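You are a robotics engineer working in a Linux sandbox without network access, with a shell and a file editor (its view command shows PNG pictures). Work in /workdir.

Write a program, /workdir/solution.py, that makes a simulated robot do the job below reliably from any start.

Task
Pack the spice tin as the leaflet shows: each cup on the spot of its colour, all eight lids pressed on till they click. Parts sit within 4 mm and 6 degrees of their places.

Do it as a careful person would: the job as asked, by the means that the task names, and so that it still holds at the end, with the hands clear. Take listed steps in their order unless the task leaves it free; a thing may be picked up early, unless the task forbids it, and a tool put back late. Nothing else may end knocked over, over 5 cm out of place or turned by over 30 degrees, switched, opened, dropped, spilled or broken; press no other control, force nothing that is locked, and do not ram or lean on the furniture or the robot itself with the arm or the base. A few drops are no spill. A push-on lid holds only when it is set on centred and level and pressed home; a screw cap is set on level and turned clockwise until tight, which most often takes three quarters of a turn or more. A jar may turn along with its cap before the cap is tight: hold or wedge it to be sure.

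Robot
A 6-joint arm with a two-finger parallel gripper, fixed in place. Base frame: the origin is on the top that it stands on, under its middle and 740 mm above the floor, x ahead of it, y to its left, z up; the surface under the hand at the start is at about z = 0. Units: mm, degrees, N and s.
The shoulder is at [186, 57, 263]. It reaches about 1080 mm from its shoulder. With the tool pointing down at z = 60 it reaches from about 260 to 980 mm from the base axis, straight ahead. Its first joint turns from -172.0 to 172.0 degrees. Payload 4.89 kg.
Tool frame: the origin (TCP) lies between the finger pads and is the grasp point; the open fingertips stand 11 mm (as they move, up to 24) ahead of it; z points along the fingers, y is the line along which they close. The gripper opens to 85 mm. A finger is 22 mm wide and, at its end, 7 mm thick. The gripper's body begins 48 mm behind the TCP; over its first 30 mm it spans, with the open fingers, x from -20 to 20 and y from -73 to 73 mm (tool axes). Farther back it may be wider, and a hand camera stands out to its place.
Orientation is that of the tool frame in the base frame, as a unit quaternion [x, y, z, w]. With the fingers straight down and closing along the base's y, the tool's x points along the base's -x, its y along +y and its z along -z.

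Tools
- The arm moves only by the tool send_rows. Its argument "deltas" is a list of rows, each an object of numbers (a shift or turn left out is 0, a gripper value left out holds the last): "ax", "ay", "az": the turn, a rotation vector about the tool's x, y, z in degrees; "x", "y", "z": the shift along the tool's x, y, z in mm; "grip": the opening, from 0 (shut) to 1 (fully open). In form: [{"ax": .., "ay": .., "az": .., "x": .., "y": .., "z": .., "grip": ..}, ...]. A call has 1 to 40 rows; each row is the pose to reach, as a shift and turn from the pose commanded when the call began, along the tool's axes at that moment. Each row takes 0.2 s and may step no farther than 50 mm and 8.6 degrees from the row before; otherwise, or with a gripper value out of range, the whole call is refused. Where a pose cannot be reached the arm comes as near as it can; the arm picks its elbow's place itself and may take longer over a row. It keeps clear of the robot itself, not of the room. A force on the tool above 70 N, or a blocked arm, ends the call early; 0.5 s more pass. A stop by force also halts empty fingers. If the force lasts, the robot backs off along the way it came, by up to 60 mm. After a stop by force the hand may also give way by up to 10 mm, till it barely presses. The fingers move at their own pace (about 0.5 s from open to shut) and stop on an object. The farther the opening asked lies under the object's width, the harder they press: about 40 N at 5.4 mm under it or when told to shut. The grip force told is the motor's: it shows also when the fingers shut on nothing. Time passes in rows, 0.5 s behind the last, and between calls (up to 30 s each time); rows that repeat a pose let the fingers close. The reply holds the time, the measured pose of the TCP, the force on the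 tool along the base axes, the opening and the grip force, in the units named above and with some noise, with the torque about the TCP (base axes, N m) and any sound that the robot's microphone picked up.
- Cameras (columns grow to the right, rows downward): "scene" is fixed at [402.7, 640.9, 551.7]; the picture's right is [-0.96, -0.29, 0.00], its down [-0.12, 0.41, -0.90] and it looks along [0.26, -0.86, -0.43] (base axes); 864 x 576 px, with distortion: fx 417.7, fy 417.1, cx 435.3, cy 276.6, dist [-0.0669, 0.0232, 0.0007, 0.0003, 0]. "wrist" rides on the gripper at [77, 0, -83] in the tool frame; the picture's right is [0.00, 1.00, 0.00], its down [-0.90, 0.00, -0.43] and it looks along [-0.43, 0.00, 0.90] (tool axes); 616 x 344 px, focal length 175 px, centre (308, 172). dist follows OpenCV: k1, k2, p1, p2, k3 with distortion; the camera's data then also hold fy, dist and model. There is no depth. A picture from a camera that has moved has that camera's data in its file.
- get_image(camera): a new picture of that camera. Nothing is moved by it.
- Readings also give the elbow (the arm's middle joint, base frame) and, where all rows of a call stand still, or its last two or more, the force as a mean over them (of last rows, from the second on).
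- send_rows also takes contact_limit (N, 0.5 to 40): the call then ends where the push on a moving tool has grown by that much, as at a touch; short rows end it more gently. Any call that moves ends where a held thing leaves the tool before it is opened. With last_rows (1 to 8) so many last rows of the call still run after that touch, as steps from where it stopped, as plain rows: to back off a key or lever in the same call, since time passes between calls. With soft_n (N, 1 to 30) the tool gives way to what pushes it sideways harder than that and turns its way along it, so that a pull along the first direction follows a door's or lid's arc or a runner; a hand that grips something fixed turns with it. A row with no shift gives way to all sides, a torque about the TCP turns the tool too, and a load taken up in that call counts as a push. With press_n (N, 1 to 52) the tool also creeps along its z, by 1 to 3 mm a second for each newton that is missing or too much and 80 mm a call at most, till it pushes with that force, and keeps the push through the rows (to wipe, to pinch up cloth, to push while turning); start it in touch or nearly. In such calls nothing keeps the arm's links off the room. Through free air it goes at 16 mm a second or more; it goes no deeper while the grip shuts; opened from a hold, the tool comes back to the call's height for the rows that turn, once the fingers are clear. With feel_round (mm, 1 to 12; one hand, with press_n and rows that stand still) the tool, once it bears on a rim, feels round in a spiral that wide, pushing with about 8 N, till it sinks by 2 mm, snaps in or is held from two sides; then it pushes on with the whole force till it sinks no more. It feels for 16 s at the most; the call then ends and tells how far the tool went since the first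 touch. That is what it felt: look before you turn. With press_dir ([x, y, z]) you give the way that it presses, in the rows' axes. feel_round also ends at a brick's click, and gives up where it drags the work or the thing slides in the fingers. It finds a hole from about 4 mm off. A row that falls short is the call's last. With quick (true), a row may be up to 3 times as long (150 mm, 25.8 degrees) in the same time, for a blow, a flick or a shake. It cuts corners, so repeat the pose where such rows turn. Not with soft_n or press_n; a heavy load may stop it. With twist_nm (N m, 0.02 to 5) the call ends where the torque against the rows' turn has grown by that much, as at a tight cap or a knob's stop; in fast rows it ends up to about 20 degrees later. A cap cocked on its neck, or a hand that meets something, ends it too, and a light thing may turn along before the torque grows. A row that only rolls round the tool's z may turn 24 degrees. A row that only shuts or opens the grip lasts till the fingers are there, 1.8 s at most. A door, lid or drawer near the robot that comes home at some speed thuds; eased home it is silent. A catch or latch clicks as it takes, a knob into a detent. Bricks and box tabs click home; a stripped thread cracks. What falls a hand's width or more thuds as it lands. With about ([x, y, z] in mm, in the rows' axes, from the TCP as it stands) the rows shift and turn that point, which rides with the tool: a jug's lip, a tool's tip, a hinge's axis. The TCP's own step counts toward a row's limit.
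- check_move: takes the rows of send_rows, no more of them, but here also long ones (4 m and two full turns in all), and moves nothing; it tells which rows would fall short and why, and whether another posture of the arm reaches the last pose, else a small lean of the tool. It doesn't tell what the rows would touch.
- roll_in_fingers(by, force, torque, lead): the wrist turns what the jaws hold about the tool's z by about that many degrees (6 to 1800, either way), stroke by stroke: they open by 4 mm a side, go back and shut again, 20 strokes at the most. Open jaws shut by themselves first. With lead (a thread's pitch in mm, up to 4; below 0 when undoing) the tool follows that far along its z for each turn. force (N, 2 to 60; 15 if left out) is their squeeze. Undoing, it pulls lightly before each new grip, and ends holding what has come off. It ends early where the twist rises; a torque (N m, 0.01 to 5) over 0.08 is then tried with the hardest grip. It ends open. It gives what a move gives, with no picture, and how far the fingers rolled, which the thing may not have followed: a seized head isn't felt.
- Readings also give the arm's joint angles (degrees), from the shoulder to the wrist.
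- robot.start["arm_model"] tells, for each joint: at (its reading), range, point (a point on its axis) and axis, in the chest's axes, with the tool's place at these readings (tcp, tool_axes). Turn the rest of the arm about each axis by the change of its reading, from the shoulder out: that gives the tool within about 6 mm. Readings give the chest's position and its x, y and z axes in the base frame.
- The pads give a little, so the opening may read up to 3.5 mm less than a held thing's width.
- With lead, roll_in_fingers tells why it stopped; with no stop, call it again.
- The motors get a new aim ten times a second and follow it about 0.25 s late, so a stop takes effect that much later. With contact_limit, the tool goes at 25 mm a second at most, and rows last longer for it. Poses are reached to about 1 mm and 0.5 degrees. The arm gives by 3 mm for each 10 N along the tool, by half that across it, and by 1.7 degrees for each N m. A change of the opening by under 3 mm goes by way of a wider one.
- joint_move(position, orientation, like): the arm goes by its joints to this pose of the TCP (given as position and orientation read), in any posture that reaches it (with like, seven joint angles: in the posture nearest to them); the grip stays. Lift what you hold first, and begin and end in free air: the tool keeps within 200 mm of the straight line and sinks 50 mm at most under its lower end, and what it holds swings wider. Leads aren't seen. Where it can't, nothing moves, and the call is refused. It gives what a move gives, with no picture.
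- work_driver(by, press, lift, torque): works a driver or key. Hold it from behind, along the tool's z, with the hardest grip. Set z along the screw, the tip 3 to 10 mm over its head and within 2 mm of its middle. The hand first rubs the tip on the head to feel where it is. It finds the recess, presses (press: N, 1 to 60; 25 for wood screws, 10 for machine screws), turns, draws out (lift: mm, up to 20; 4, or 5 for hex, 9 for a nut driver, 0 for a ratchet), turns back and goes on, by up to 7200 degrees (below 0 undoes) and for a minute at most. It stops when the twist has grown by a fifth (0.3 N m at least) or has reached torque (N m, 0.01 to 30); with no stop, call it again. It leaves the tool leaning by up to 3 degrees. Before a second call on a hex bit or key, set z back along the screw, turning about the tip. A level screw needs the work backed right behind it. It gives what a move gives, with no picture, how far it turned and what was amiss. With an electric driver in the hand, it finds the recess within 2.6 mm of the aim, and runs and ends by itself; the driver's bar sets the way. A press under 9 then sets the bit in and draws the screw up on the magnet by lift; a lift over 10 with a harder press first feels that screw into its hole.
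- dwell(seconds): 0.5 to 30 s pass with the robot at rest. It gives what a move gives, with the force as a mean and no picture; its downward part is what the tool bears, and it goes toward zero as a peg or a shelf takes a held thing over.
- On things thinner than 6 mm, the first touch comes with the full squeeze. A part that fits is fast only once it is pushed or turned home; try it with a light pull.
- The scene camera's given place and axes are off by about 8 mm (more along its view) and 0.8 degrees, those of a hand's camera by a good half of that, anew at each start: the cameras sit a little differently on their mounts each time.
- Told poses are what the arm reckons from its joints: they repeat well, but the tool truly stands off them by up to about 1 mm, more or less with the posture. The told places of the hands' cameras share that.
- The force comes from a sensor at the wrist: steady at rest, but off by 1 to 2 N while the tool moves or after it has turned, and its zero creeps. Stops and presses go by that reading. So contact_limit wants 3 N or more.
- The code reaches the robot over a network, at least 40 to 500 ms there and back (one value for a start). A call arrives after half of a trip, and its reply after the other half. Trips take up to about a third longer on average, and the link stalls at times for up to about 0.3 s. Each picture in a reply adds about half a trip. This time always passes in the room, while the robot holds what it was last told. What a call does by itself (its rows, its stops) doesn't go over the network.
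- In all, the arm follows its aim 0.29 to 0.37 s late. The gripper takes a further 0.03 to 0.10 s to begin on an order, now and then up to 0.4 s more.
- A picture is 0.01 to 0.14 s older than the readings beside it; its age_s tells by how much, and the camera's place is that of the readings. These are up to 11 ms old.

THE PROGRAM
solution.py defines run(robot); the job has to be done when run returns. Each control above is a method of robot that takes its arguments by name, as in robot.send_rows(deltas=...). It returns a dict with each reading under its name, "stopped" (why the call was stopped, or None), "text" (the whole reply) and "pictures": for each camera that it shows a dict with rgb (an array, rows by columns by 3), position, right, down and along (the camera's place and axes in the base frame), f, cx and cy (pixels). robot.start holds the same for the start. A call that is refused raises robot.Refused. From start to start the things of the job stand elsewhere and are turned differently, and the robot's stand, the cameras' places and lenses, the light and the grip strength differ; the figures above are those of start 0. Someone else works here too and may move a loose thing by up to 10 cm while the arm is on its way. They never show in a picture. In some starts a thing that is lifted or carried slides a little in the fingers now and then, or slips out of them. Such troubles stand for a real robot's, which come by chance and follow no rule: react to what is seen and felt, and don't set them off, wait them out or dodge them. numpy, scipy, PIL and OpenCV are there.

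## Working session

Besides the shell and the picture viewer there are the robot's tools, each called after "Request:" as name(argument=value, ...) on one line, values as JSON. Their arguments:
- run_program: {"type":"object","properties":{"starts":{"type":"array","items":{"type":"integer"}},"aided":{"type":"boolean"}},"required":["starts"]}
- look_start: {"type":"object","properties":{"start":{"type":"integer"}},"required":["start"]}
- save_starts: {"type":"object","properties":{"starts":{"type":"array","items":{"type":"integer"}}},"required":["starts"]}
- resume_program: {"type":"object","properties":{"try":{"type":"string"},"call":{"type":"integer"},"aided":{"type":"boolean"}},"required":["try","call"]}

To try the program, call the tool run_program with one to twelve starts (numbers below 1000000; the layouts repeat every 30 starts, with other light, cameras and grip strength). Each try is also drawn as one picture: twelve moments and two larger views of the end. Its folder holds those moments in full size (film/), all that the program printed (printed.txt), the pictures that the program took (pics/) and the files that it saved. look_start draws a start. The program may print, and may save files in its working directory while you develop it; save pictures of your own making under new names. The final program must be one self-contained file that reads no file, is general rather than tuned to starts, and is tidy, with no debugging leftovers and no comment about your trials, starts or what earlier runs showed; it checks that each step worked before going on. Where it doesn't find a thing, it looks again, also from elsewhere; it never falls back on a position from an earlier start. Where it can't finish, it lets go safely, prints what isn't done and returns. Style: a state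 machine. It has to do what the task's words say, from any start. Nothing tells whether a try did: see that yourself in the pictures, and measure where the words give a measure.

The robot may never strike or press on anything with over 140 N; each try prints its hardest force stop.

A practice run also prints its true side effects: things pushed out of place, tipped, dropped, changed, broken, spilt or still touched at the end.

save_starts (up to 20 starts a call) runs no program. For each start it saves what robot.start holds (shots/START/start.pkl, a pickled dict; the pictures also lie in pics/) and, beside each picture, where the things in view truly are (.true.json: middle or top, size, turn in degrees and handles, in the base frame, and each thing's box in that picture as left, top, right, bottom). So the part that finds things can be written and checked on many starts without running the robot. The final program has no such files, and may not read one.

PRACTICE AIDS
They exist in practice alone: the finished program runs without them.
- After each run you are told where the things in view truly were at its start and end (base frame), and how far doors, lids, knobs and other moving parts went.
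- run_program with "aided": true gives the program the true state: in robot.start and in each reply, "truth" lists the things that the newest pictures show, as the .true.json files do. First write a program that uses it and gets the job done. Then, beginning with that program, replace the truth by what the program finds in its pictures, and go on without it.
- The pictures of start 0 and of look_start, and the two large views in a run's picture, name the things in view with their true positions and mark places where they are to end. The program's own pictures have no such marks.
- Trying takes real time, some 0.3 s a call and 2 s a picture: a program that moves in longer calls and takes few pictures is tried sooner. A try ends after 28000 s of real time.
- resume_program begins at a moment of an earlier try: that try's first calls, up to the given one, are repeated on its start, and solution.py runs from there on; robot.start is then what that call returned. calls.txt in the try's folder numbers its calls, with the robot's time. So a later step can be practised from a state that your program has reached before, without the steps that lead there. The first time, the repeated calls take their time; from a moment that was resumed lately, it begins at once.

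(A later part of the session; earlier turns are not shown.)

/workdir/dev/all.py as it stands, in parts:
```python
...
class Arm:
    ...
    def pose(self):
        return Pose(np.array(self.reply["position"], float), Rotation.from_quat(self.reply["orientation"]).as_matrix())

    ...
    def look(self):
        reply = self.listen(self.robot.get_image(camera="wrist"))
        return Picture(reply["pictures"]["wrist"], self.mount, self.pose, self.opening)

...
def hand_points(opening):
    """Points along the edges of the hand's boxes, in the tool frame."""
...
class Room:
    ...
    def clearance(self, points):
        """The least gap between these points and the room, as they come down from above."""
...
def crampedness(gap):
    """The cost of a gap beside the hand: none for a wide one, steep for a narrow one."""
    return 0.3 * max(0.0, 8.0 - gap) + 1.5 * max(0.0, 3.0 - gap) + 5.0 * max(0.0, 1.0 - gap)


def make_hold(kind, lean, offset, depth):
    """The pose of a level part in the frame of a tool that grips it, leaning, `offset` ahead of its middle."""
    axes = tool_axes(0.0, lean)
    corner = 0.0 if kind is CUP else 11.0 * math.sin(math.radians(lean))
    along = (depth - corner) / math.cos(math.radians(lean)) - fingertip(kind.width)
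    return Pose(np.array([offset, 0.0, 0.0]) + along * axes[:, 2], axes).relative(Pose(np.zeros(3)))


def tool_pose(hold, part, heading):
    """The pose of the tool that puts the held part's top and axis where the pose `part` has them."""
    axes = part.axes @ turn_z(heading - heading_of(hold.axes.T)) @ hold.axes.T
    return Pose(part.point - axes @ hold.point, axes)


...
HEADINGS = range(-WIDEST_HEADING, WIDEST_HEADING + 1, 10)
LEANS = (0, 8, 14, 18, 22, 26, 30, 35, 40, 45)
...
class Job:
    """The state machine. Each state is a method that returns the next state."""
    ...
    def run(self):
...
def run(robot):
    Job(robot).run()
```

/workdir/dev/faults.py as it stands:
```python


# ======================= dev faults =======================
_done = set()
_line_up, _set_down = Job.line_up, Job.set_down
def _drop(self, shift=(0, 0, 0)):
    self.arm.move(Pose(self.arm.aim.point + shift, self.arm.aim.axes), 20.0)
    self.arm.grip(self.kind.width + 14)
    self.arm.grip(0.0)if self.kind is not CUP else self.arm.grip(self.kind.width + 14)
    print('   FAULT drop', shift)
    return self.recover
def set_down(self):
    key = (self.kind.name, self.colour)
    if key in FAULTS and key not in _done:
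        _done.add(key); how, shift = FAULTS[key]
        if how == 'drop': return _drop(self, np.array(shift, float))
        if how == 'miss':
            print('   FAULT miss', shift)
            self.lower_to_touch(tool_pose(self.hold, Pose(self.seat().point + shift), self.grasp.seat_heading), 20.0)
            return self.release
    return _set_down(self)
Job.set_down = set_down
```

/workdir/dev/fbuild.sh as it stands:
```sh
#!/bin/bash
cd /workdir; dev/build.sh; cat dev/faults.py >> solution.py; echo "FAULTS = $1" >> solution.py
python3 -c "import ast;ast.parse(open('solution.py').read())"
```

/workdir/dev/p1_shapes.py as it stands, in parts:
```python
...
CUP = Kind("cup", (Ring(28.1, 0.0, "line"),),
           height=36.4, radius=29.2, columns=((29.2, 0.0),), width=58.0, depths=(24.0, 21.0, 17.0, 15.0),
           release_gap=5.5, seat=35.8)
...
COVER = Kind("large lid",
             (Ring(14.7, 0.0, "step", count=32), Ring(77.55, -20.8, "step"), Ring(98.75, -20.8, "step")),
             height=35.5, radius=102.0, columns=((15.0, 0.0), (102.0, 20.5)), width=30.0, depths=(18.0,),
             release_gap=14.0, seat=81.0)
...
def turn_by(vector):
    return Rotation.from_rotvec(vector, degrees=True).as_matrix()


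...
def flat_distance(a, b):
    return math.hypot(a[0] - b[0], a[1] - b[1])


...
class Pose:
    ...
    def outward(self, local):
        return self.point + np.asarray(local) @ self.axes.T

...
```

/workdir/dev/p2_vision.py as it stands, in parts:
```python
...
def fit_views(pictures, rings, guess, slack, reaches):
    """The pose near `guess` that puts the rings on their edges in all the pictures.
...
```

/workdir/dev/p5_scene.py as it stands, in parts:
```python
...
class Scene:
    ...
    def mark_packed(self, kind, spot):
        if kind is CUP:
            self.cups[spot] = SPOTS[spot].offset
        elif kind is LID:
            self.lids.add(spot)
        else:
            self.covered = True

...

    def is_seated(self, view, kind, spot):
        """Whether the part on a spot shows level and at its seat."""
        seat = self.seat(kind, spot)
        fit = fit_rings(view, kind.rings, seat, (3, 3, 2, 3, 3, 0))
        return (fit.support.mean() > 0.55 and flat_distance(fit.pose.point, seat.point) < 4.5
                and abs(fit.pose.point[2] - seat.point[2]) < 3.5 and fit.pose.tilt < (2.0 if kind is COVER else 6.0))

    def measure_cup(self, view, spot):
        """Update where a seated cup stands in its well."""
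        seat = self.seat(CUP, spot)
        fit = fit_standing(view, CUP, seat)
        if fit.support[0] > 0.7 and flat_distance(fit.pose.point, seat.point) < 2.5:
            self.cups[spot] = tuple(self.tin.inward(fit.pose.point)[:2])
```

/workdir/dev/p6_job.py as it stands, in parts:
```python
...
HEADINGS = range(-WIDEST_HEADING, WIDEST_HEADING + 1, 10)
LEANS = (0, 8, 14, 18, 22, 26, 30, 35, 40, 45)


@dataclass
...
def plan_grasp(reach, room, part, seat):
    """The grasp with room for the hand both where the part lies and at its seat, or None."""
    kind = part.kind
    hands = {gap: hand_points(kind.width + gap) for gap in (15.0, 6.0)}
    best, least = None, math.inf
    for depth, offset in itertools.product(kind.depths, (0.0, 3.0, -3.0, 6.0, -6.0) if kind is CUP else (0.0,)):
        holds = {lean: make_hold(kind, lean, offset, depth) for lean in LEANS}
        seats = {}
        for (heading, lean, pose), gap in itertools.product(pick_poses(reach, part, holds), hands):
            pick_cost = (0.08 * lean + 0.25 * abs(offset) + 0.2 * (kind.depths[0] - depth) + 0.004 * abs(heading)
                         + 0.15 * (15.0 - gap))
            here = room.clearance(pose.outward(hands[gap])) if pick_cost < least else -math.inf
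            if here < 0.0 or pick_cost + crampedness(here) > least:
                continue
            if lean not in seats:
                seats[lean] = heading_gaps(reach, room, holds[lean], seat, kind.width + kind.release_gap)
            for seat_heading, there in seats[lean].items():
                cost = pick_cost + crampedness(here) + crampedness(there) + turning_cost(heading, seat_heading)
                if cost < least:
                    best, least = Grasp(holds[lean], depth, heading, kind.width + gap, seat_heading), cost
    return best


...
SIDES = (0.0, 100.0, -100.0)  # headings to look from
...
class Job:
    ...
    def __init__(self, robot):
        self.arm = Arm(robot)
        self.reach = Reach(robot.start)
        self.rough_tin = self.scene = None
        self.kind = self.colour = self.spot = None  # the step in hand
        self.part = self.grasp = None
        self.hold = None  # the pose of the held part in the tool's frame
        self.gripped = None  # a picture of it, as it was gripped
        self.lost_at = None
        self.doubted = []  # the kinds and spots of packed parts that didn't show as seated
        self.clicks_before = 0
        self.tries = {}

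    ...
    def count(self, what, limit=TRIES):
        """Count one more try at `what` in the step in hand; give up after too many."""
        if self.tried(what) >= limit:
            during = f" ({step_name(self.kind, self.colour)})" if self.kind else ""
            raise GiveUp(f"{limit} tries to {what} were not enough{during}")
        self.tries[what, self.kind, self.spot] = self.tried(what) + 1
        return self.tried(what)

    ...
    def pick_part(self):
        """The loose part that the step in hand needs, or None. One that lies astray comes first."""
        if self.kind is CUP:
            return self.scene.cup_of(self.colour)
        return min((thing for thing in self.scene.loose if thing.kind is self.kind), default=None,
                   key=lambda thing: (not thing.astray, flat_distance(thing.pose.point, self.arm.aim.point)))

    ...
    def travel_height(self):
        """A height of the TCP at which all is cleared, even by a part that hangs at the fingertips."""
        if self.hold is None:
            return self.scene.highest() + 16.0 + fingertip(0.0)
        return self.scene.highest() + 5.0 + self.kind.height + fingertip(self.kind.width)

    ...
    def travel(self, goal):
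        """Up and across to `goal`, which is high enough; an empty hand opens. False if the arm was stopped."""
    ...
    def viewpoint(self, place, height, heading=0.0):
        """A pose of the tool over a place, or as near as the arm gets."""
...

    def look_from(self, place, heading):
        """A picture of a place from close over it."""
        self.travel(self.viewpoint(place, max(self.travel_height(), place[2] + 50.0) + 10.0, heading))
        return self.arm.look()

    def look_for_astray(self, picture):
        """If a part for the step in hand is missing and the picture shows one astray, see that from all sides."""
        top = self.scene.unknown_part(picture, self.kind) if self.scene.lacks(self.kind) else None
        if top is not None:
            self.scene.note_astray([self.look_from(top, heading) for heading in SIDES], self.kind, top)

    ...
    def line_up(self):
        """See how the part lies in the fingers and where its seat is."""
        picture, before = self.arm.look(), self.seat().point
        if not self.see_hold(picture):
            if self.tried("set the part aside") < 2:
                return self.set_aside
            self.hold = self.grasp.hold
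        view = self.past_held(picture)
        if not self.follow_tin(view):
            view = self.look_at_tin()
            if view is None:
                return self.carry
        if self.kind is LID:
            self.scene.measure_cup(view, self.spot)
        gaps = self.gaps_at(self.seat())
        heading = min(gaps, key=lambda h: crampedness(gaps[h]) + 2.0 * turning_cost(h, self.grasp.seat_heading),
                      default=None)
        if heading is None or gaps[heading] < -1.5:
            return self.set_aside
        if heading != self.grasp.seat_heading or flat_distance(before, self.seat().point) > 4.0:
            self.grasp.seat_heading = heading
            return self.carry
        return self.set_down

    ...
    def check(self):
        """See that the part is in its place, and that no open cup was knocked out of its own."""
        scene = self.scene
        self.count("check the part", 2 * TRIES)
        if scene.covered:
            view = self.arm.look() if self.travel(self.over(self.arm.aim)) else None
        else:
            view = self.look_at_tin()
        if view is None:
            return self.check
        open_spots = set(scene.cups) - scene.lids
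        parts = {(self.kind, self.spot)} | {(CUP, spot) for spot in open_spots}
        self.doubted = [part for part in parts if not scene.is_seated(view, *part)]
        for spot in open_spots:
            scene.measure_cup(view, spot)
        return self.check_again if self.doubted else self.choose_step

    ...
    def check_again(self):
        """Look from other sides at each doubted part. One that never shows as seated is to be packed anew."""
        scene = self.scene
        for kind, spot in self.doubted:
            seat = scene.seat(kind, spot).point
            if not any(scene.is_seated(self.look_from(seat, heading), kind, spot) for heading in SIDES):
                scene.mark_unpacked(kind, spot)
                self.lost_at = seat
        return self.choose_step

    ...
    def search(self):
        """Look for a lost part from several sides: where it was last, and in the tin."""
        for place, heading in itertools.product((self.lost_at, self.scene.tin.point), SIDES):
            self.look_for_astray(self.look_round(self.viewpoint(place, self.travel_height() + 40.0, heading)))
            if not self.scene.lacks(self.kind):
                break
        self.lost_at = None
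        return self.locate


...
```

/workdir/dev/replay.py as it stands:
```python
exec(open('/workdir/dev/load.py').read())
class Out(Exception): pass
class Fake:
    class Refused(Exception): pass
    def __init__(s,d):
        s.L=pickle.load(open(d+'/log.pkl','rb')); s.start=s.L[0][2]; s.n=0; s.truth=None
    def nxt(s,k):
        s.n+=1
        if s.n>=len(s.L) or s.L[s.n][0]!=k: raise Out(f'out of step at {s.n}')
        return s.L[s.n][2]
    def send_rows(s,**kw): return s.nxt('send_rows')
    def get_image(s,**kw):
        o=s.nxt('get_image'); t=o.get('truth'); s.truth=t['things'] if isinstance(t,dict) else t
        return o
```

```bash
cd /workdir; cat > dev/t17.py <<'EOF'
exec(open('/workdir/dev/replay.py').read())
_sd=Job.set_down; _pg=plan_grasp; got=[]
def plan_grasp(reach,room,part,seat):
    g=_pg(reach,room,part,seat)
    if g is None: got.append((reach,room,part,seat)); raise Out('no grasp')
    return g
d=sys.argv[1]
exec(open('/workdir/dev/faults.py').read())
FAULTS={('cup','white'):('drop',(4,-3,-35)), ('cup','green'):('miss',(-6,7,0)), ('cup','orange'):('drop',(3,-3,-35)), ('cup','black'):('drop',(-3,3,-35))}
R=Fake(d)
try: Job(R).run()
except Out as e: print(d,e)
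reach,room,part,seat=got[0]
print(part.pose.point,part.pose.axes[:,2],seat.point)
for share in (1,0.5,0):
  pose0=Pose(part.pose.point,turn_by(share*Rotation.from_matrix(part.pose.axes).as_rotvec(degrees=True)))
  for gap in (6,4):
    H=hand_points(58+gap); out=[]
    for depth in (15,11):
      for off in (6,8):
        best=max((room.clearance(tool_pose(make_hold(CUP,lean,o,depth),pose0,h).outward(H)),h,lean,o) for h in HEADINGS for lean in LEANS[:7] for o in (off,-off))
        out.append((depth,round(best[0],1),*best[1:]))
    print(share,gap,out)
EOF
python3 dev/t17.py runs/020_start20 > /tmp/a.txt & python3 dev/t17.py runs/020_start24 >/tmp/b.txt; wait; grep -v FAULT /tmp/a.txt /tmp/b.txt -h
```

```text
runs/020_start20 no grasp
[760.73 -28.84  56.05] [ 0.1  -0.15  0.98] [761.74 -29.84  53.01]
1 6 [(15, -0.9, 0, 8, 6), (15, 0.1, 0, 8, 8), (11, -0.4, 10, 0, 6), (11, 0.7, 0, 0, 8)]
1 4 [(15, -0.8, 0, 0, 6), (15, 0.4, 0, 14, 8), (11, -0.3, 0, 0, 6), (11, 1.3, 0, 0, 8)]
0.5 6 [(15, -0.6, 0, 18, 6), (15, 0.8, 0, 14, 8), (11, -0.6, 0, 14, 6), (11, 0.7, 0, 18, 8)]
0.5 4 [(15, -0.1, 0, 14, 6), (15, 1.3, 0, 8, 8), (11, -0.1, 0, 8, 6), (11, 1.3, 0, 14, 8)]
0 6 [(15, 0.2, 0, 26, 6), (15, 1.0, 0, 8, 8), (11, 0.1, 0, 22, 6), (11, 1.2, 0, 14, 8)]
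0 4 [(15, 0.5, 0, 22, 6), (15, 1.6, 0, 8, 8), (11, 0.5, 0, 18, 6), (11, 1.6, 0, 14, 8)]
runs/020_start24 no grasp
[759.75 -32.47  56.18] [ 0.1  -0.14  0.99] [760.76 -33.52  52.76]
1 6 [(15, -0.6, 0, 14, 6), (15, 1.2, 0, 14, 8), (11, -0.2, 0, 14, 6), (11, 0.9, 0, 14, 8)]
1 4 [(15, -0.2, 0, 14, 6), (15, 1.4, 0, 14, 8), (11, -0.0, 0, 14, 6), (11, 1.5, 0, 14, 8)]
0.5 6 [(15, 0.3, 0, 18, 6), (15, 1.4, 0, 14, 8), (11, 0.2, 0, 22, 6), (11, 1.7, 0, 18, 8)]
0.5 4 [(15, 0.4, 0, 14, 6), (15, 1.8, 0, 14, 8), (11, 0.6, 0, 18, 6), (11, 2.0, 0, 14, 8)]
0 6 [(15, 0.2, 0, 26, 6), (15, 1.3, 0, 14, 8), (11, 0.2, 0, 22, 6), (11, 1.5, 0, 18, 8)]
0 4 [(15, 0.3, 0, 22, 6), (15, 1.6, 0, 8, 8), (11, 0.4, 0, 18, 6), (11, 1.8, 0, 14, 8)]
```

```bash
cd /workdir; python3 - <<'EOF'
def sub(path, old, new):
    s = open(path).read()
    assert s.count(old) == 1, (path, old, s.count(old))
    open(path, 'w').write(s.replace(old, new))
def cut(path, a, b, new):
    s = open(path).read(); i = s.index(a); j = s.index(b, i)
    open(path, 'w').write(s[:i] + new + s[j:])
sub('dev/p6_job.py', 'LEANS = (0, 8, 14, 18, 22, 26, 30, 35, 40, 45)\n', 'LEANS = (0, 8, 14, 18, 22, 26, 30, 35, 40, 45)\nTIGHTEST = -1.5  # the least clearance that will do: the boxes round the fingers are a little too large\n')
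sub('dev/p6_job.py', 'if here < 0.0 or pick_cost + crampedness(here) > least:', 'if here < TIGHTEST or pick_cost + crampedness(here) > least:')
sub('dev/p6_job.py', 'gaps[heading] < -1.5:', 'gaps[heading] < TIGHTEST:')
cut('dev/p5_scene.py', '    def is_seated(', '    def measure_cup(', '''    def is_home(self, kind, spot, pose):
        """Whether a part at this pose is level and at its seat."""
        seat = self.seat(kind, spot).point
        return (flat_distance(pose.point, seat) < 4.5 and abs(pose.point[2] - seat[2]) < 3.0
                and pose.tilt < (2.0 if kind is COVER else 5.0))

    def shows_home(self, pictures, kind, spot):
        """Whether the pictures show the part of a spot at its seat."""
        fit = fit_views(pictures, kind.rings, self.seat(kind, spot), (3, 3, 2, 3, 3, 0), (4.0, 2.5, 1.5))
        return fit.support.mean() > 0.55 and self.is_home(kind, spot, fit.pose)

''')
sub('dev/p6_job.py', 'if not scene.is_seated(view, *part)]', 'if not scene.shows_home([view], *part)]')
sub('dev/p6_job.py', '''            if not any(scene.is_seated(self.look_from(seat, heading), kind, spot) for heading in SIDES):
''', '''            if not scene.shows_home(self.look_from_sides(seat), kind, spot):
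''')
sub('dev/p6_job.py', '''"""Look from other sides at each doubted part. One that never shows as seated is to be packed anew."""''', '''"""Look from all sides at each doubted part. One that is not at its seat is to be packed anew."""''')
cut('dev/p6_job.py', '    def look_from(self', '    def look_for_astray', '''    def look_from_sides(self, place):
        """Pictures of a place from close over it."""
        pictures = []
        for heading in SIDES:
            self.travel(self.viewpoint(place, max(self.travel_height(), place[2] + 50.0) + 10.0, heading))
            pictures.append(self.arm.look())
        return pictures

''')
sub('dev/p6_job.py', '[self.look_from(top, heading) for heading in SIDES]', 'self.look_from_sides(top)')
sub('dev/p6_job.py', '''        self.lost_at = None
        return self.locate
''', '''        self.lost_at, part = None, self.pick_part()
        if self.kind is CUP and part and self.scene.is_home(CUP, self.spot, part.pose):
            self.scene.loose.remove(part)
            self.scene.mark_packed(CUP, self.spot)
            return self.check
        return self.locate
''')
sub('dev/p6_job.py', '''"""Look for a lost part from several sides: where it was last, and in the tin."""''', '''"""Look for a lost part where it was last, and in the tin. A cup may have fallen right into its well."""''')
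EOF
dev/fbuild.sh "{('cup','green'):('miss',(-6,7,0)), ('cup','blue'):('drop',(0,0,-35)), ('cup','black'):('drop',(-3,3,-35)), ('small lid','white'):('drop',(6,5,0)), ('small lid','red'):('drop',(20,30,0)), ('small lid','black'):('drop',(3,-4,-10)), ('large lid',None):('drop',(4,3,0))}"; awk 'length>120{print FILENAME": "FNR": "length}' dev/p[0-9]_*.py
```

```text
(no output)
```

Request:
run_program(starts=[20,24,117], aided=true)

```text
start 20: the program ran to its end; ended at 285 s after 128 calls; force stops 0; side effects: none; picture: runs/021_start20/film.png
truly, at the start (base frame, mm): spice tin middle [699.0, -32.0, 42.0], turned -179.0 degrees; white spice cup middle [1045.0, -89.0, 30.0], turned -179.0 degrees; yellow spice cup middle [863.0, -3.0, 30.0], turned -179.0 degrees; red spice cup middle [1041.0, 91.0, 30.0], turned -179.0 degrees; green spice cup middle [955.0, -91.0, 30.0], turned -179.0 degrees; black spice cup middle [1043.0, 1.0, 30.0], turned -179.0 degrees; blue spice cup middle [953.0, -1.0, 30.0], turned -179.0 degrees; orange spice cup middle [865.0, -93.0, 30.0], turned -179.0 degrees; small clear lid middle [965.0, 143.0, 22.0], turned -179.0 degrees; small clear lid middle [875.0, 140.0, 22.0], turned -179.0 degrees; small clear lid middle [785.0, 138.0, 22.0], turned -179.0 degrees; small clear lid middle [695.0, 136.0, 22.0], turned -179.0 degrees; small clear lid middle [605.0, 134.0, 22.0], turned -179.0 degrees; small clear lid middle [515.0, 132.0, 22.0], turned -179.0 degrees; small clear lid middle [425.0, 130.0, 22.0], turned -179.0 degrees; large window lid middle [449.0, -38.0, 31.0], turned -179.0 degrees
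truly, at the end (base frame, mm): spice tin middle [699.0, -32.0, 42.0], turned -179.0 degrees; white spice cup middle [699.0, -32.0, 34.0], turned -178.0 degrees; yellow spice cup middle [863.0, -3.0, 30.0], turned -179.0 degrees; red spice cup middle [1041.0, 91.0, 30.0], turned -179.0 degrees; green spice cup middle [730.0, -81.0, 46.0], turned -170.0 degrees; black spice cup middle [1043.0, 1.0, 30.0], turned -179.0 degrees; blue spice cup middle [953.0, -1.0, 30.0], turned -179.0 degrees; orange spice cup middle [865.0, -93.0, 30.0], turned -179.0 degrees; small clear lid middle [965.0, 143.0, 22.0], turned -179.0 degrees; small clear lid middle [875.0, 140.0, 22.0], turned -179.0 degrees; small clear lid middle [785.0, 138.0, 22.0], turned -179.0 degrees; small clear lid middle [695.0, 136.0, 22.0], turned -179.0 degrees; small clear lid middle [605.0, 134.0, 22.0], turned -179.0 degrees; small clear lid middle [515.0, 132.0, 22.0], turned -179.0 degrees; small clear lid middle [425.0, 130.0, 22.0], turned -179.0 degrees; large window lid middle [449.0, -38.0, 31.0], turned -179.0 degrees
Not finished: 3 tries to find the loose parts were not enough (the green cup). Still to do: the green cup, the red cup, the yellow cup, the orange cup, the blue cup, the black cup, the lid of the white cup, the lid of the green cup, the lid of the red cup, the lid of the yellow cup, the lid of the orange cup, the lid of the blue cup, the lid of the black cup, the large lid. cpu 47

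start 24: the program ran to its end; ended at 250 s after 128 calls; force stops 0; side effects: none; picture: runs/021_start24/film.png
truly, at the start (base frame, mm): spice tin middle [698.0, -35.0, 42.0], turned -179.0 degrees; white spice cup middle [1044.0, -96.0, 30.0], turned -179.0 degrees; yellow spice cup middle [863.0, -8.0, 30.0], turned -179.0 degrees; red spice cup middle [1042.0, 84.0, 30.0], turned -179.0 degrees; green spice cup middle [954.0, -97.0, 30.0], turned -179.0 degrees; black spice cup middle [1043.0, -6.0, 30.0], turned -179.0 degrees; blue spice cup middle [953.0, -7.0, 30.0], turned -179.0 degrees; orange spice cup middle [864.0, -98.0, 30.0], turned -179.0 degrees; small clear lid middle [966.0, 136.0, 22.0], turned -179.0 degrees; small clear lid middle [876.0, 135.0, 22.0], turned -179.0 degrees; small clear lid middle [786.0, 134.0, 22.0], turned -179.0 degrees; small clear lid middle [696.0, 133.0, 22.0], turned -179.0 degrees; small clear lid middle [606.0, 133.0, 22.0], turned -179.0 degrees; small clear lid middle [516.0, 132.0, 22.0], turned -179.0 degrees; small clear lid middle [426.0, 131.0, 22.0], turned -179.0 degrees; large window lid middle [448.0, -37.0, 31.0], turned -179.0 degrees
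truly, at the end (base frame, mm): spice tin middle [698.0, -35.0, 42.0], turned -179.0 degrees; white spice cup middle [699.0, -35.0, 34.0], turned -179.0 degrees; yellow spice cup middle [863.0, -8.0, 30.0], turned -179.0 degrees; red spice cup middle [1042.0, 84.0, 30.0], turned -179.0 degrees; green spice cup middle [729.0, -84.0, 46.0], turned -171.0 degrees; black spice cup middle [1043.0, -6.0, 30.0], turned -179.0 degrees; blue spice cup middle [953.0, -7.0, 30.0], turned -179.0 degrees; orange spice cup middle [864.0, -98.0, 30.0], turned -179.0 degrees; small clear lid middle [966.0, 136.0, 22.0], turned -179.0 degrees; small clear lid middle [876.0, 135.0, 22.0], turned -179.0 degrees; small clear lid middle [786.0, 134.0, 22.0], turned -179.0 degrees; small clear lid middle [696.0, 133.0, 22.0], turned -179.0 degrees; small clear lid middle [606.0, 133.0, 22.0], turned -179.0 degrees; small clear lid middle [516.0, 132.0, 22.0], turned -179.0 degrees; small clear lid middle [426.0, 131.0, 22.0], turned -179.0 degrees; large window lid middle [448.0, -37.0, 31.0], turned -179.0 degrees
Not finished: 3 tries to find the loose parts were not enough (the green cup). Still to do: the green cup, the red cup, the yellow cup, the orange cup, the blue cup, the black cup, the lid of the white cup, the lid of the green cup, the lid of the red cup, the lid of the yellow cup, the lid of the orange cup, the lid of the blue cup, the lid of the black cup, the large lid. cpu 66

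start 117: the program ran to its end; ended at 769 s after 455 calls; force stops 0; side effects: none; picture: runs/021_start117/film.png
truly, at the start (base frame, mm): spice tin middle [700.0, -35.0, 42.0], turned -180.0 degrees; white spice cup middle [1045.0, -100.0, 30.0], turned -180.0 degrees; yellow spice cup middle [865.0, -10.0, 30.0], turned -180.0 degrees; red spice cup middle [1045.0, 80.0, 30.0], turned -180.0 degrees; green spice cup middle [955.0, -100.0, 30.0], turned -180.0 degrees; black spice cup middle [1045.0, -10.0, 30.0], turned -180.0 degrees; blue spice cup middle [955.0, -10.0, 30.0], turned -180.0 degrees; orange spice cup middle [865.0, -100.0, 30.0], turned -180.0 degrees; small clear lid middle [970.0, 133.0, 22.0], turned -180.0 degrees; small clear lid middle [880.0, 133.0, 22.0], turned -180.0 degrees; small clear lid middle [790.0, 133.0, 22.0], turned -180.0 degrees; small clear lid middle [700.0, 133.0, 22.0], turned -180.0 degrees; small clear lid middle [610.0, 133.0, 22.0], turned -180.0 degrees; small clear lid middle [520.0, 133.0, 22.0], turned -180.0 degrees; small clear lid middle [430.0, 133.0, 22.0], turned -180.0 degrees; large window lid middle [450.0, -35.0, 31.0], turned 180.0 degrees
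truly, at the end (base frame, mm): spice tin middle [700.0, -35.0, 42.0], turned -180.0 degrees; white spice cup middle [701.0, -34.0, 34.0], turned -179.0 degrees; yellow spice cup middle [639.0, -35.0, 34.0], turned -179.0 degrees; red spice cup middle [669.0, -89.0, 34.0], turned 69.0 degrees; green spice cup middle [733.0, -89.0, 34.0], turned 179.0 degrees; black spice cup middle [763.0, -35.0, 34.0], turned -179.0 degrees; blue spice cup middle [732.0, 18.0, 34.0], turned -173.0 degrees; orange spice cup middle [670.0, 19.0, 34.0], turned -179.0 degrees; small clear lid middle [732.0, 18.0, 58.0], turned 180.0 degrees; small clear lid middle [670.0, 19.0, 58.0], turned 180.0 degrees; small clear lid middle [669.0, -89.0, 58.0], turned 130.0 degrees; small clear lid middle [701.0, -34.0, 58.0], turned 179.0 degrees; small clear lid middle [733.0, -89.0, 58.0], turned -180.0 degrees; small clear lid middle [639.0, -35.0, 58.0], turned 180.0 degrees; small clear lid middle [765.0, -36.0, 62.0], turned 180.0 degrees; large window lid middle [450.0, -35.0, 31.0], turned -180.0 degrees
Not finished: 3 tries to find the loose parts were not enough (the lid of the black cup). Still to do: the lid of the black cup, the large lid. cpu 126
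```

```bash
cd /workdir; D=$(ls -d runs/* | tail -1 | cut -c1-8); python3 dev/odd.py ${D}_* | grep -v "TOUCH'\]$" | grep -v "recover>search\|check_again>\|press>release\|check>choose" | sed 's/ tin-true \[[^]]*\]//' | cut -c1-150
```

```text
##### runs/021_start117
 38 choose_step>locate ======== green cup t=61.8
 38 locate>take at [ 955.7 -100.    49.1] tilt 0 true [ 955. -100.   30.] head -60->-60 lean 0 hold [-3.   0.  -4.5] depth 24 open 73.0
 47 line_up>set_down slid [-0.  0. -0.] tilt 0.3 w 58.0 est-true [-0.4 -0.1  1.4] tt 0 gap 4.3
   FAULT miss (-6, 7, 0)
 53 check>check_again tin [700.8 -35.1] 0.3 cup off [0. 0.] DOUBT [('cup', 6)]
 63 choose_step>search ======== green cup t=103.5
 63 search>locate cup [730.7 -87.6  56.4] mid [728.8 -84.9  38.5] tilt 10 true [728. -85.  38.] 11
 72 locate>take at [730.7 -87.6  56.4] tilt 10 true [728. -85.  38.] head -60->-60 lean 8 hold [0.  0.  4.3] depth 15 open 73.0
 81 line_up>set_down slid [ 0.1  0.1 -0. ] tilt 0.0 w 58.0 est-true [ 0.7 -0.5  0.8] tt 1 gap 7.1
 82 set_down>release over seat -0.2
146 choose_step>locate ======== blue cup t=244.8
146 locate>take at [955.8 -10.2  49.1] tilt 0 true [955. -10.  30.] head 50->50 lean 0 hold [3.  0.  2.5] depth 17 open 73.0
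155 line_up>set_down slid [-0.3 -0.1 -0.2] tilt 0.0 w 57.1 est-true [0.3 0.3 0.7] tt 0 gap 2.7
   FAULT drop [  0.   0. -35.]
159 search>check 
171 choose_step>locate ======== black cup t=286.5
171 locate>take at [1045.3   -9.9   49.1] tilt 0 true [1045.  -10.   30.] head 0->0 lean 22 hold [ 5.6  0.  -5.4] depth 21 open 73.0
180 line_up>set_down slid [-0.  0. -0.] tilt 0.0 w 58.0 est-true [0.3 0.6 0.5] tt 0 gap -0.8
   FAULT drop [ -3.   3. -35.]
184 search>locate cup [763.  -34.7  56.1] mid [761.5 -32.1  38.1] tilt 9 true [761. -32.  38.] 9
194 locate>take at [763.  -34.7  56.1] tilt 9 true [761. -32.  38.] head 0->0 lean 14 hold [5.8 0.  2.6] depth 15 open 64.0
203 line_up>set_down slid [ 0.6 -0.5 -0.5] tilt 0.1 w 58.0 est-true [-0.3  0.3  1.1] tt 0 gap 0.2
204 set_down>release over seat 0.2
212 choose_step>locate ======== lid of the white cup t=361.2
212 locate>take at [700.4 133.   32.7] tilt 0 true [700. 133.  22.] head 0->0 lean 0 hold [ 0.   0.  12.5] depth 12 open 30.5
220 line_up>set_down slid [ 0.2 -0.   0.1] tilt 0.1 w 15.7 est-true [0.2 0.3 0.8] tt 0 gap 3.8
   FAULT drop [6. 5. 0.]
224 search>locate small lid [701.9 -31.9  69.8] mid [703.4 -30.   60.1] tilt 14 true [703. -30.  60.] 14
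233 locate>take at [701.9 -31.9  69.8] tilt 14 true [703. -30.  60.] head -130->-130 lean 14 hold [ 0.   0.  14.8] depth 12 open 30.5
241 line_up>set_down slid [-0.1  0.2 -0.2] tilt 0.1 w 15.7 est-true [0.8 0.1 0.4] tt 1 gap 3.5
242 set_down>press over seat 0.9
269 choose_step>locate ======== lid of the red cup t=445.4
269 locate>take at [790.6 132.9  32.7] tilt 0 true [790. 133.  22.] head 10->10 lean 0 hold [ 0.   0.  12.5] depth 12 open 30.5
277 line_up>set_down slid [0.5 0.1 0.3] tilt 0.1 w 15.7 est-true [0.4 0.4 0.9] tt 0 gap 4.0
   FAULT drop [20. 30.  0.]
281 search>locate small lid [670.5 -87.7  69.5] mid [671.2 -86.   59.7] tilt 10 true [670. -86.  60.] 9
292 locate>take at [670.5 -87.7  69.5] tilt 10 true [670. -86.  60.] head -110->-110 lean 8 hold [ 0.   0.  13.9] depth 12 open 30.5
300 line_up>set_down slid [-0.4  0.6 -0.8] tilt 1.7 w 15.7 est-true [1.2 0.3 0.3] tt 1 gap 2.5
301 set_down>press over seat 1.2
364 choose_step>locate ======== lid of the black cup t=590.7
364 locate>take at [430.3 133.1  32.7] tilt 0 true [430. 133.  22.] head 0->0 lean 0 hold [ 0.   0.  12.5] depth 12 open 30.5
372 line_up>set_down slid [0.3 0.  0. ] tilt 0.1 w 15.7 est-true [-0.1 -0.4  0.7] tt 1 gap 3.8
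   FAULT drop [  3.  -4. -10.]
376 search>locate small lid [763.3 -35.2  70.9] mid [766.5 -35.9  61.5] tilt 19 true [765. -36.  62.] 20
385 locate>take at [763.3 -35.2  70.9] tilt 19 true [765. -36.  62.] head -20->-20 lean 0 hold [ 0.   0.  12.5] depth 12 open 30.5
387 take>locate 
392 locate>survey 
392 survey>choose_step l(451,-36)
408 choose_step>locate ======== lid of the black cup t=661.7
408 locate>survey 
408 survey>choose_step l(451,-36)
438 choose_step>locate ======== lid of the black cup t=728.1
438 locate>survey 
438 survey>choose_step l(451,-36)
454 choose_step>locate ======== lid of the black cup t=765.5
454 locate>survey 
454 park>None 
Not finished: 3 tries to find the loose parts were not enough (the lid of the black cup). Still to do: the lid of the black cup, the large lid.
##### runs/021_start20
 38 choose_step>locate ======== green cup t=75.4
 38 locate>take at [955.7 -90.4  48.9] tilt 0 true [955. -91.  30.] head -60->-60 lean 0 hold [-3.   0.  -4.5] depth 24 open 73.0
 47 line_up>set_down slid [-0.2  0.5 -0.3] tilt 0.3 w 58.0 est-true [-0.1  0.4  1.3] tt 0 gap 3.7
   FAULT miss (-6, 7, 0)
 52 check>check_again tin [699.3 -32.1] 1.9 cup off [0. 0.] DOUBT [('cup', 6)]
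 61 choose_step>search ======== green cup t=121.6
 61 search>locate cup [638.5 -36.   24.1] mid [636.2 -32.8   6.3] tilt 13 true [699. -32.  34.] 0
 79 locate>survey 
 79 survey>choose_step orange(866,-93) blue(953,-2) yellow(863,-4) s(693,135) s(783,139) s(604,133) red(1039,92) black(1042,2) s(874,139) s(963,140) l
 95 choose_step>locate ======== green cup t=210.6
 95 locate>survey 
 95 survey>choose_step orange(866,-93) blue(953,-2) yellow(863,-4) s(693,135) s(783,138) s(604,132) red(1039,92) black(1042,1) s(874,139) s(964,141) l
111 choose_step>locate ======== green cup t=246.7
111 locate>survey 
111 survey>choose_step orange(866,-93) blue(953,-2) yellow(863,-4) s(692,137) s(783,138) s(604,132) red(1039,92) black(1043,1) s(873,139) s(963,140) l
127 choose_step>locate ======== green cup t=281.8
127 locate>survey 
127 park>None 
Not finished: 3 tries to find the loose parts were not enough (the green cup). Still to do: the green cup, the red cup, the yellow cup, the orange cup
##### runs/021_start24
 38 choose_step>locate ======== green cup t=62.8
 38 locate>take at [953.7 -96.4  48.7] tilt 0 true [954. -97.  30.] head -60->-60 lean 0 hold [-3.   0.  -4.5] depth 24 open 73.0
 47 line_up>set_down slid [-0.  -0.1  0.3] tilt 0.0 w 58.0 est-true [-0.6  0.6  0.5] tt 0 gap 4.2
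   FAULT miss (-6, 7, 0)
 52 check>check_again tin [698.4 -34.3] 0.2 cup off [0. 0.] DOUBT [('cup', 6)]
 61 choose_step>search ======== green cup t=100.2
 61 search>locate cup [736.7 -95.2  58. ] mid [729.8 -83.8  45.6] tilt 47 true [729. -84.  46.] 50
 72 locate>take at [736.7 -95.2  58. ] tilt 47 true [729. -84.  46.] head -60->-60 lean 35 hold [-4.9  0.   2.2] depth 17 open 64.0
 74 take>locate 
 79 locate>survey 
 79 survey>choose_step orange(864,-96) blue(954,-6) yellow(864,-7) s(787,133) s(697,133) s(608,132) red(1043,83) black(1043,-7) s(876,133) s(969,136) 
 95 choose_step>locate ======== green cup t=171.0
 95 locate>survey 
 95 survey>choose_step orange(864,-97) blue(954,-7) yellow(864,-7) s(787,133) s(697,132) s(608,132) red(1043,83) black(1043,-7) s(878,135) s(967,137) 
111 choose_step>locate ======== green cup t=208.9
111 locate>survey 
111 survey>choose_step orange(864,-97) blue(954,-7) yellow(863,-7) s(787,133) s(696,131) s(608,132) red(1044,84) black(1044,-6) s(878,135) s(969,136) 
127 choose_step>locate ======== green cup t=246.8
127 locate>survey 
127 park>None 
Not finished: 3 tries to find the loose parts were not enough (the green cup). Still to do: the green cup, the red cup, the yellow cup, the orange cup
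```

```bash
cd /workdir; ls dev dev/old; wc -l dev/p*.py; cat dev/build.sh dev/fbuild.sh; cat dev/faults.py
```

```text
dev:
all.py
base.py
build.sh
cal1.pkl
cal10.pkl
cal2.pkl
cal4.pkl
cal5.pkl
cal6.pkl
cal7.pkl
cal8.pkl
corr0.npy
det.pkl
faults.py
fbuild.sh
geo.py
keep_solution.py
lg.py
load.py
mont.py
odd.py
old
p1_shapes.py
p2_vision.py
p3_find.py
p4_arm.py
p5_scene.py
p6_job.py
replay.py
seated_3.pkl
seated_4.pkl
slides.py
t1.py
t10.py
t11.py
t12.py
t13.py
t14.py
t15.py
t16.py
t17.py
t2.py
t3.py
t4.py
t5.py
t6.py
t7.py
t8.py
t9.py
tail.py
vis0.py

dev/old:
p5_job.py
v1_solution.py
v2
v2_solution.py
v3
v3_solution.py
  137 dev/p1_shapes.py
  201 dev/p2_vision.py
  279 dev/p3_find.py
  178 dev/p4_arm.py
  221 dev/p5_scene.py
  520 dev/p6_job.py
 1536 total
#!/bin/bash
cd /workdir; cat dev/p[0-9]_*.py > solution.py
if [ "$1" != final ]; then cat dev/tail.py >> solution.py; fi
python3 -c "import ast;ast.parse(open('solution.py').read())"
#!/bin/bash
cd /workdir; dev/build.sh; cat dev/faults.py >> solution.py; echo "FAULTS = $1" >> solution.py
python3 -c "import ast;ast.parse(open('solution.py').read())"


# ======================= dev faults =======================
_done = set()
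_line_up, _set_down = Job.line_up, Job.set_down
def _drop(self, shift=(0, 0, 0)):
    self.arm.move(Pose(self.arm.aim.point + shift, self.arm.aim.axes), 20.0)
    self.arm.grip(self.kind.width + 14)
    self.arm.grip(0.0)if self.kind is not CUP else self.arm.grip(self.kind.width + 14)
    print('   FAULT drop', shift)
    return self.recover
def set_down(self):
    key = (self.kind.name, self.colour)
    if key in FAULTS and key not in _done:
        _done.add(key); how, shift = FAULTS[key]
        if how == 'drop': return _drop(self, np.array(shift, float))
        if how == 'miss':
            print('   FAULT miss', shift)
            self.lower_to_touch(tool_pose(self.hold, Pose(self.seat().point + shift), self.grasp.seat_heading), 20.0)
            return self.release
    return _set_down(self)
Job.set_down = set_down
```

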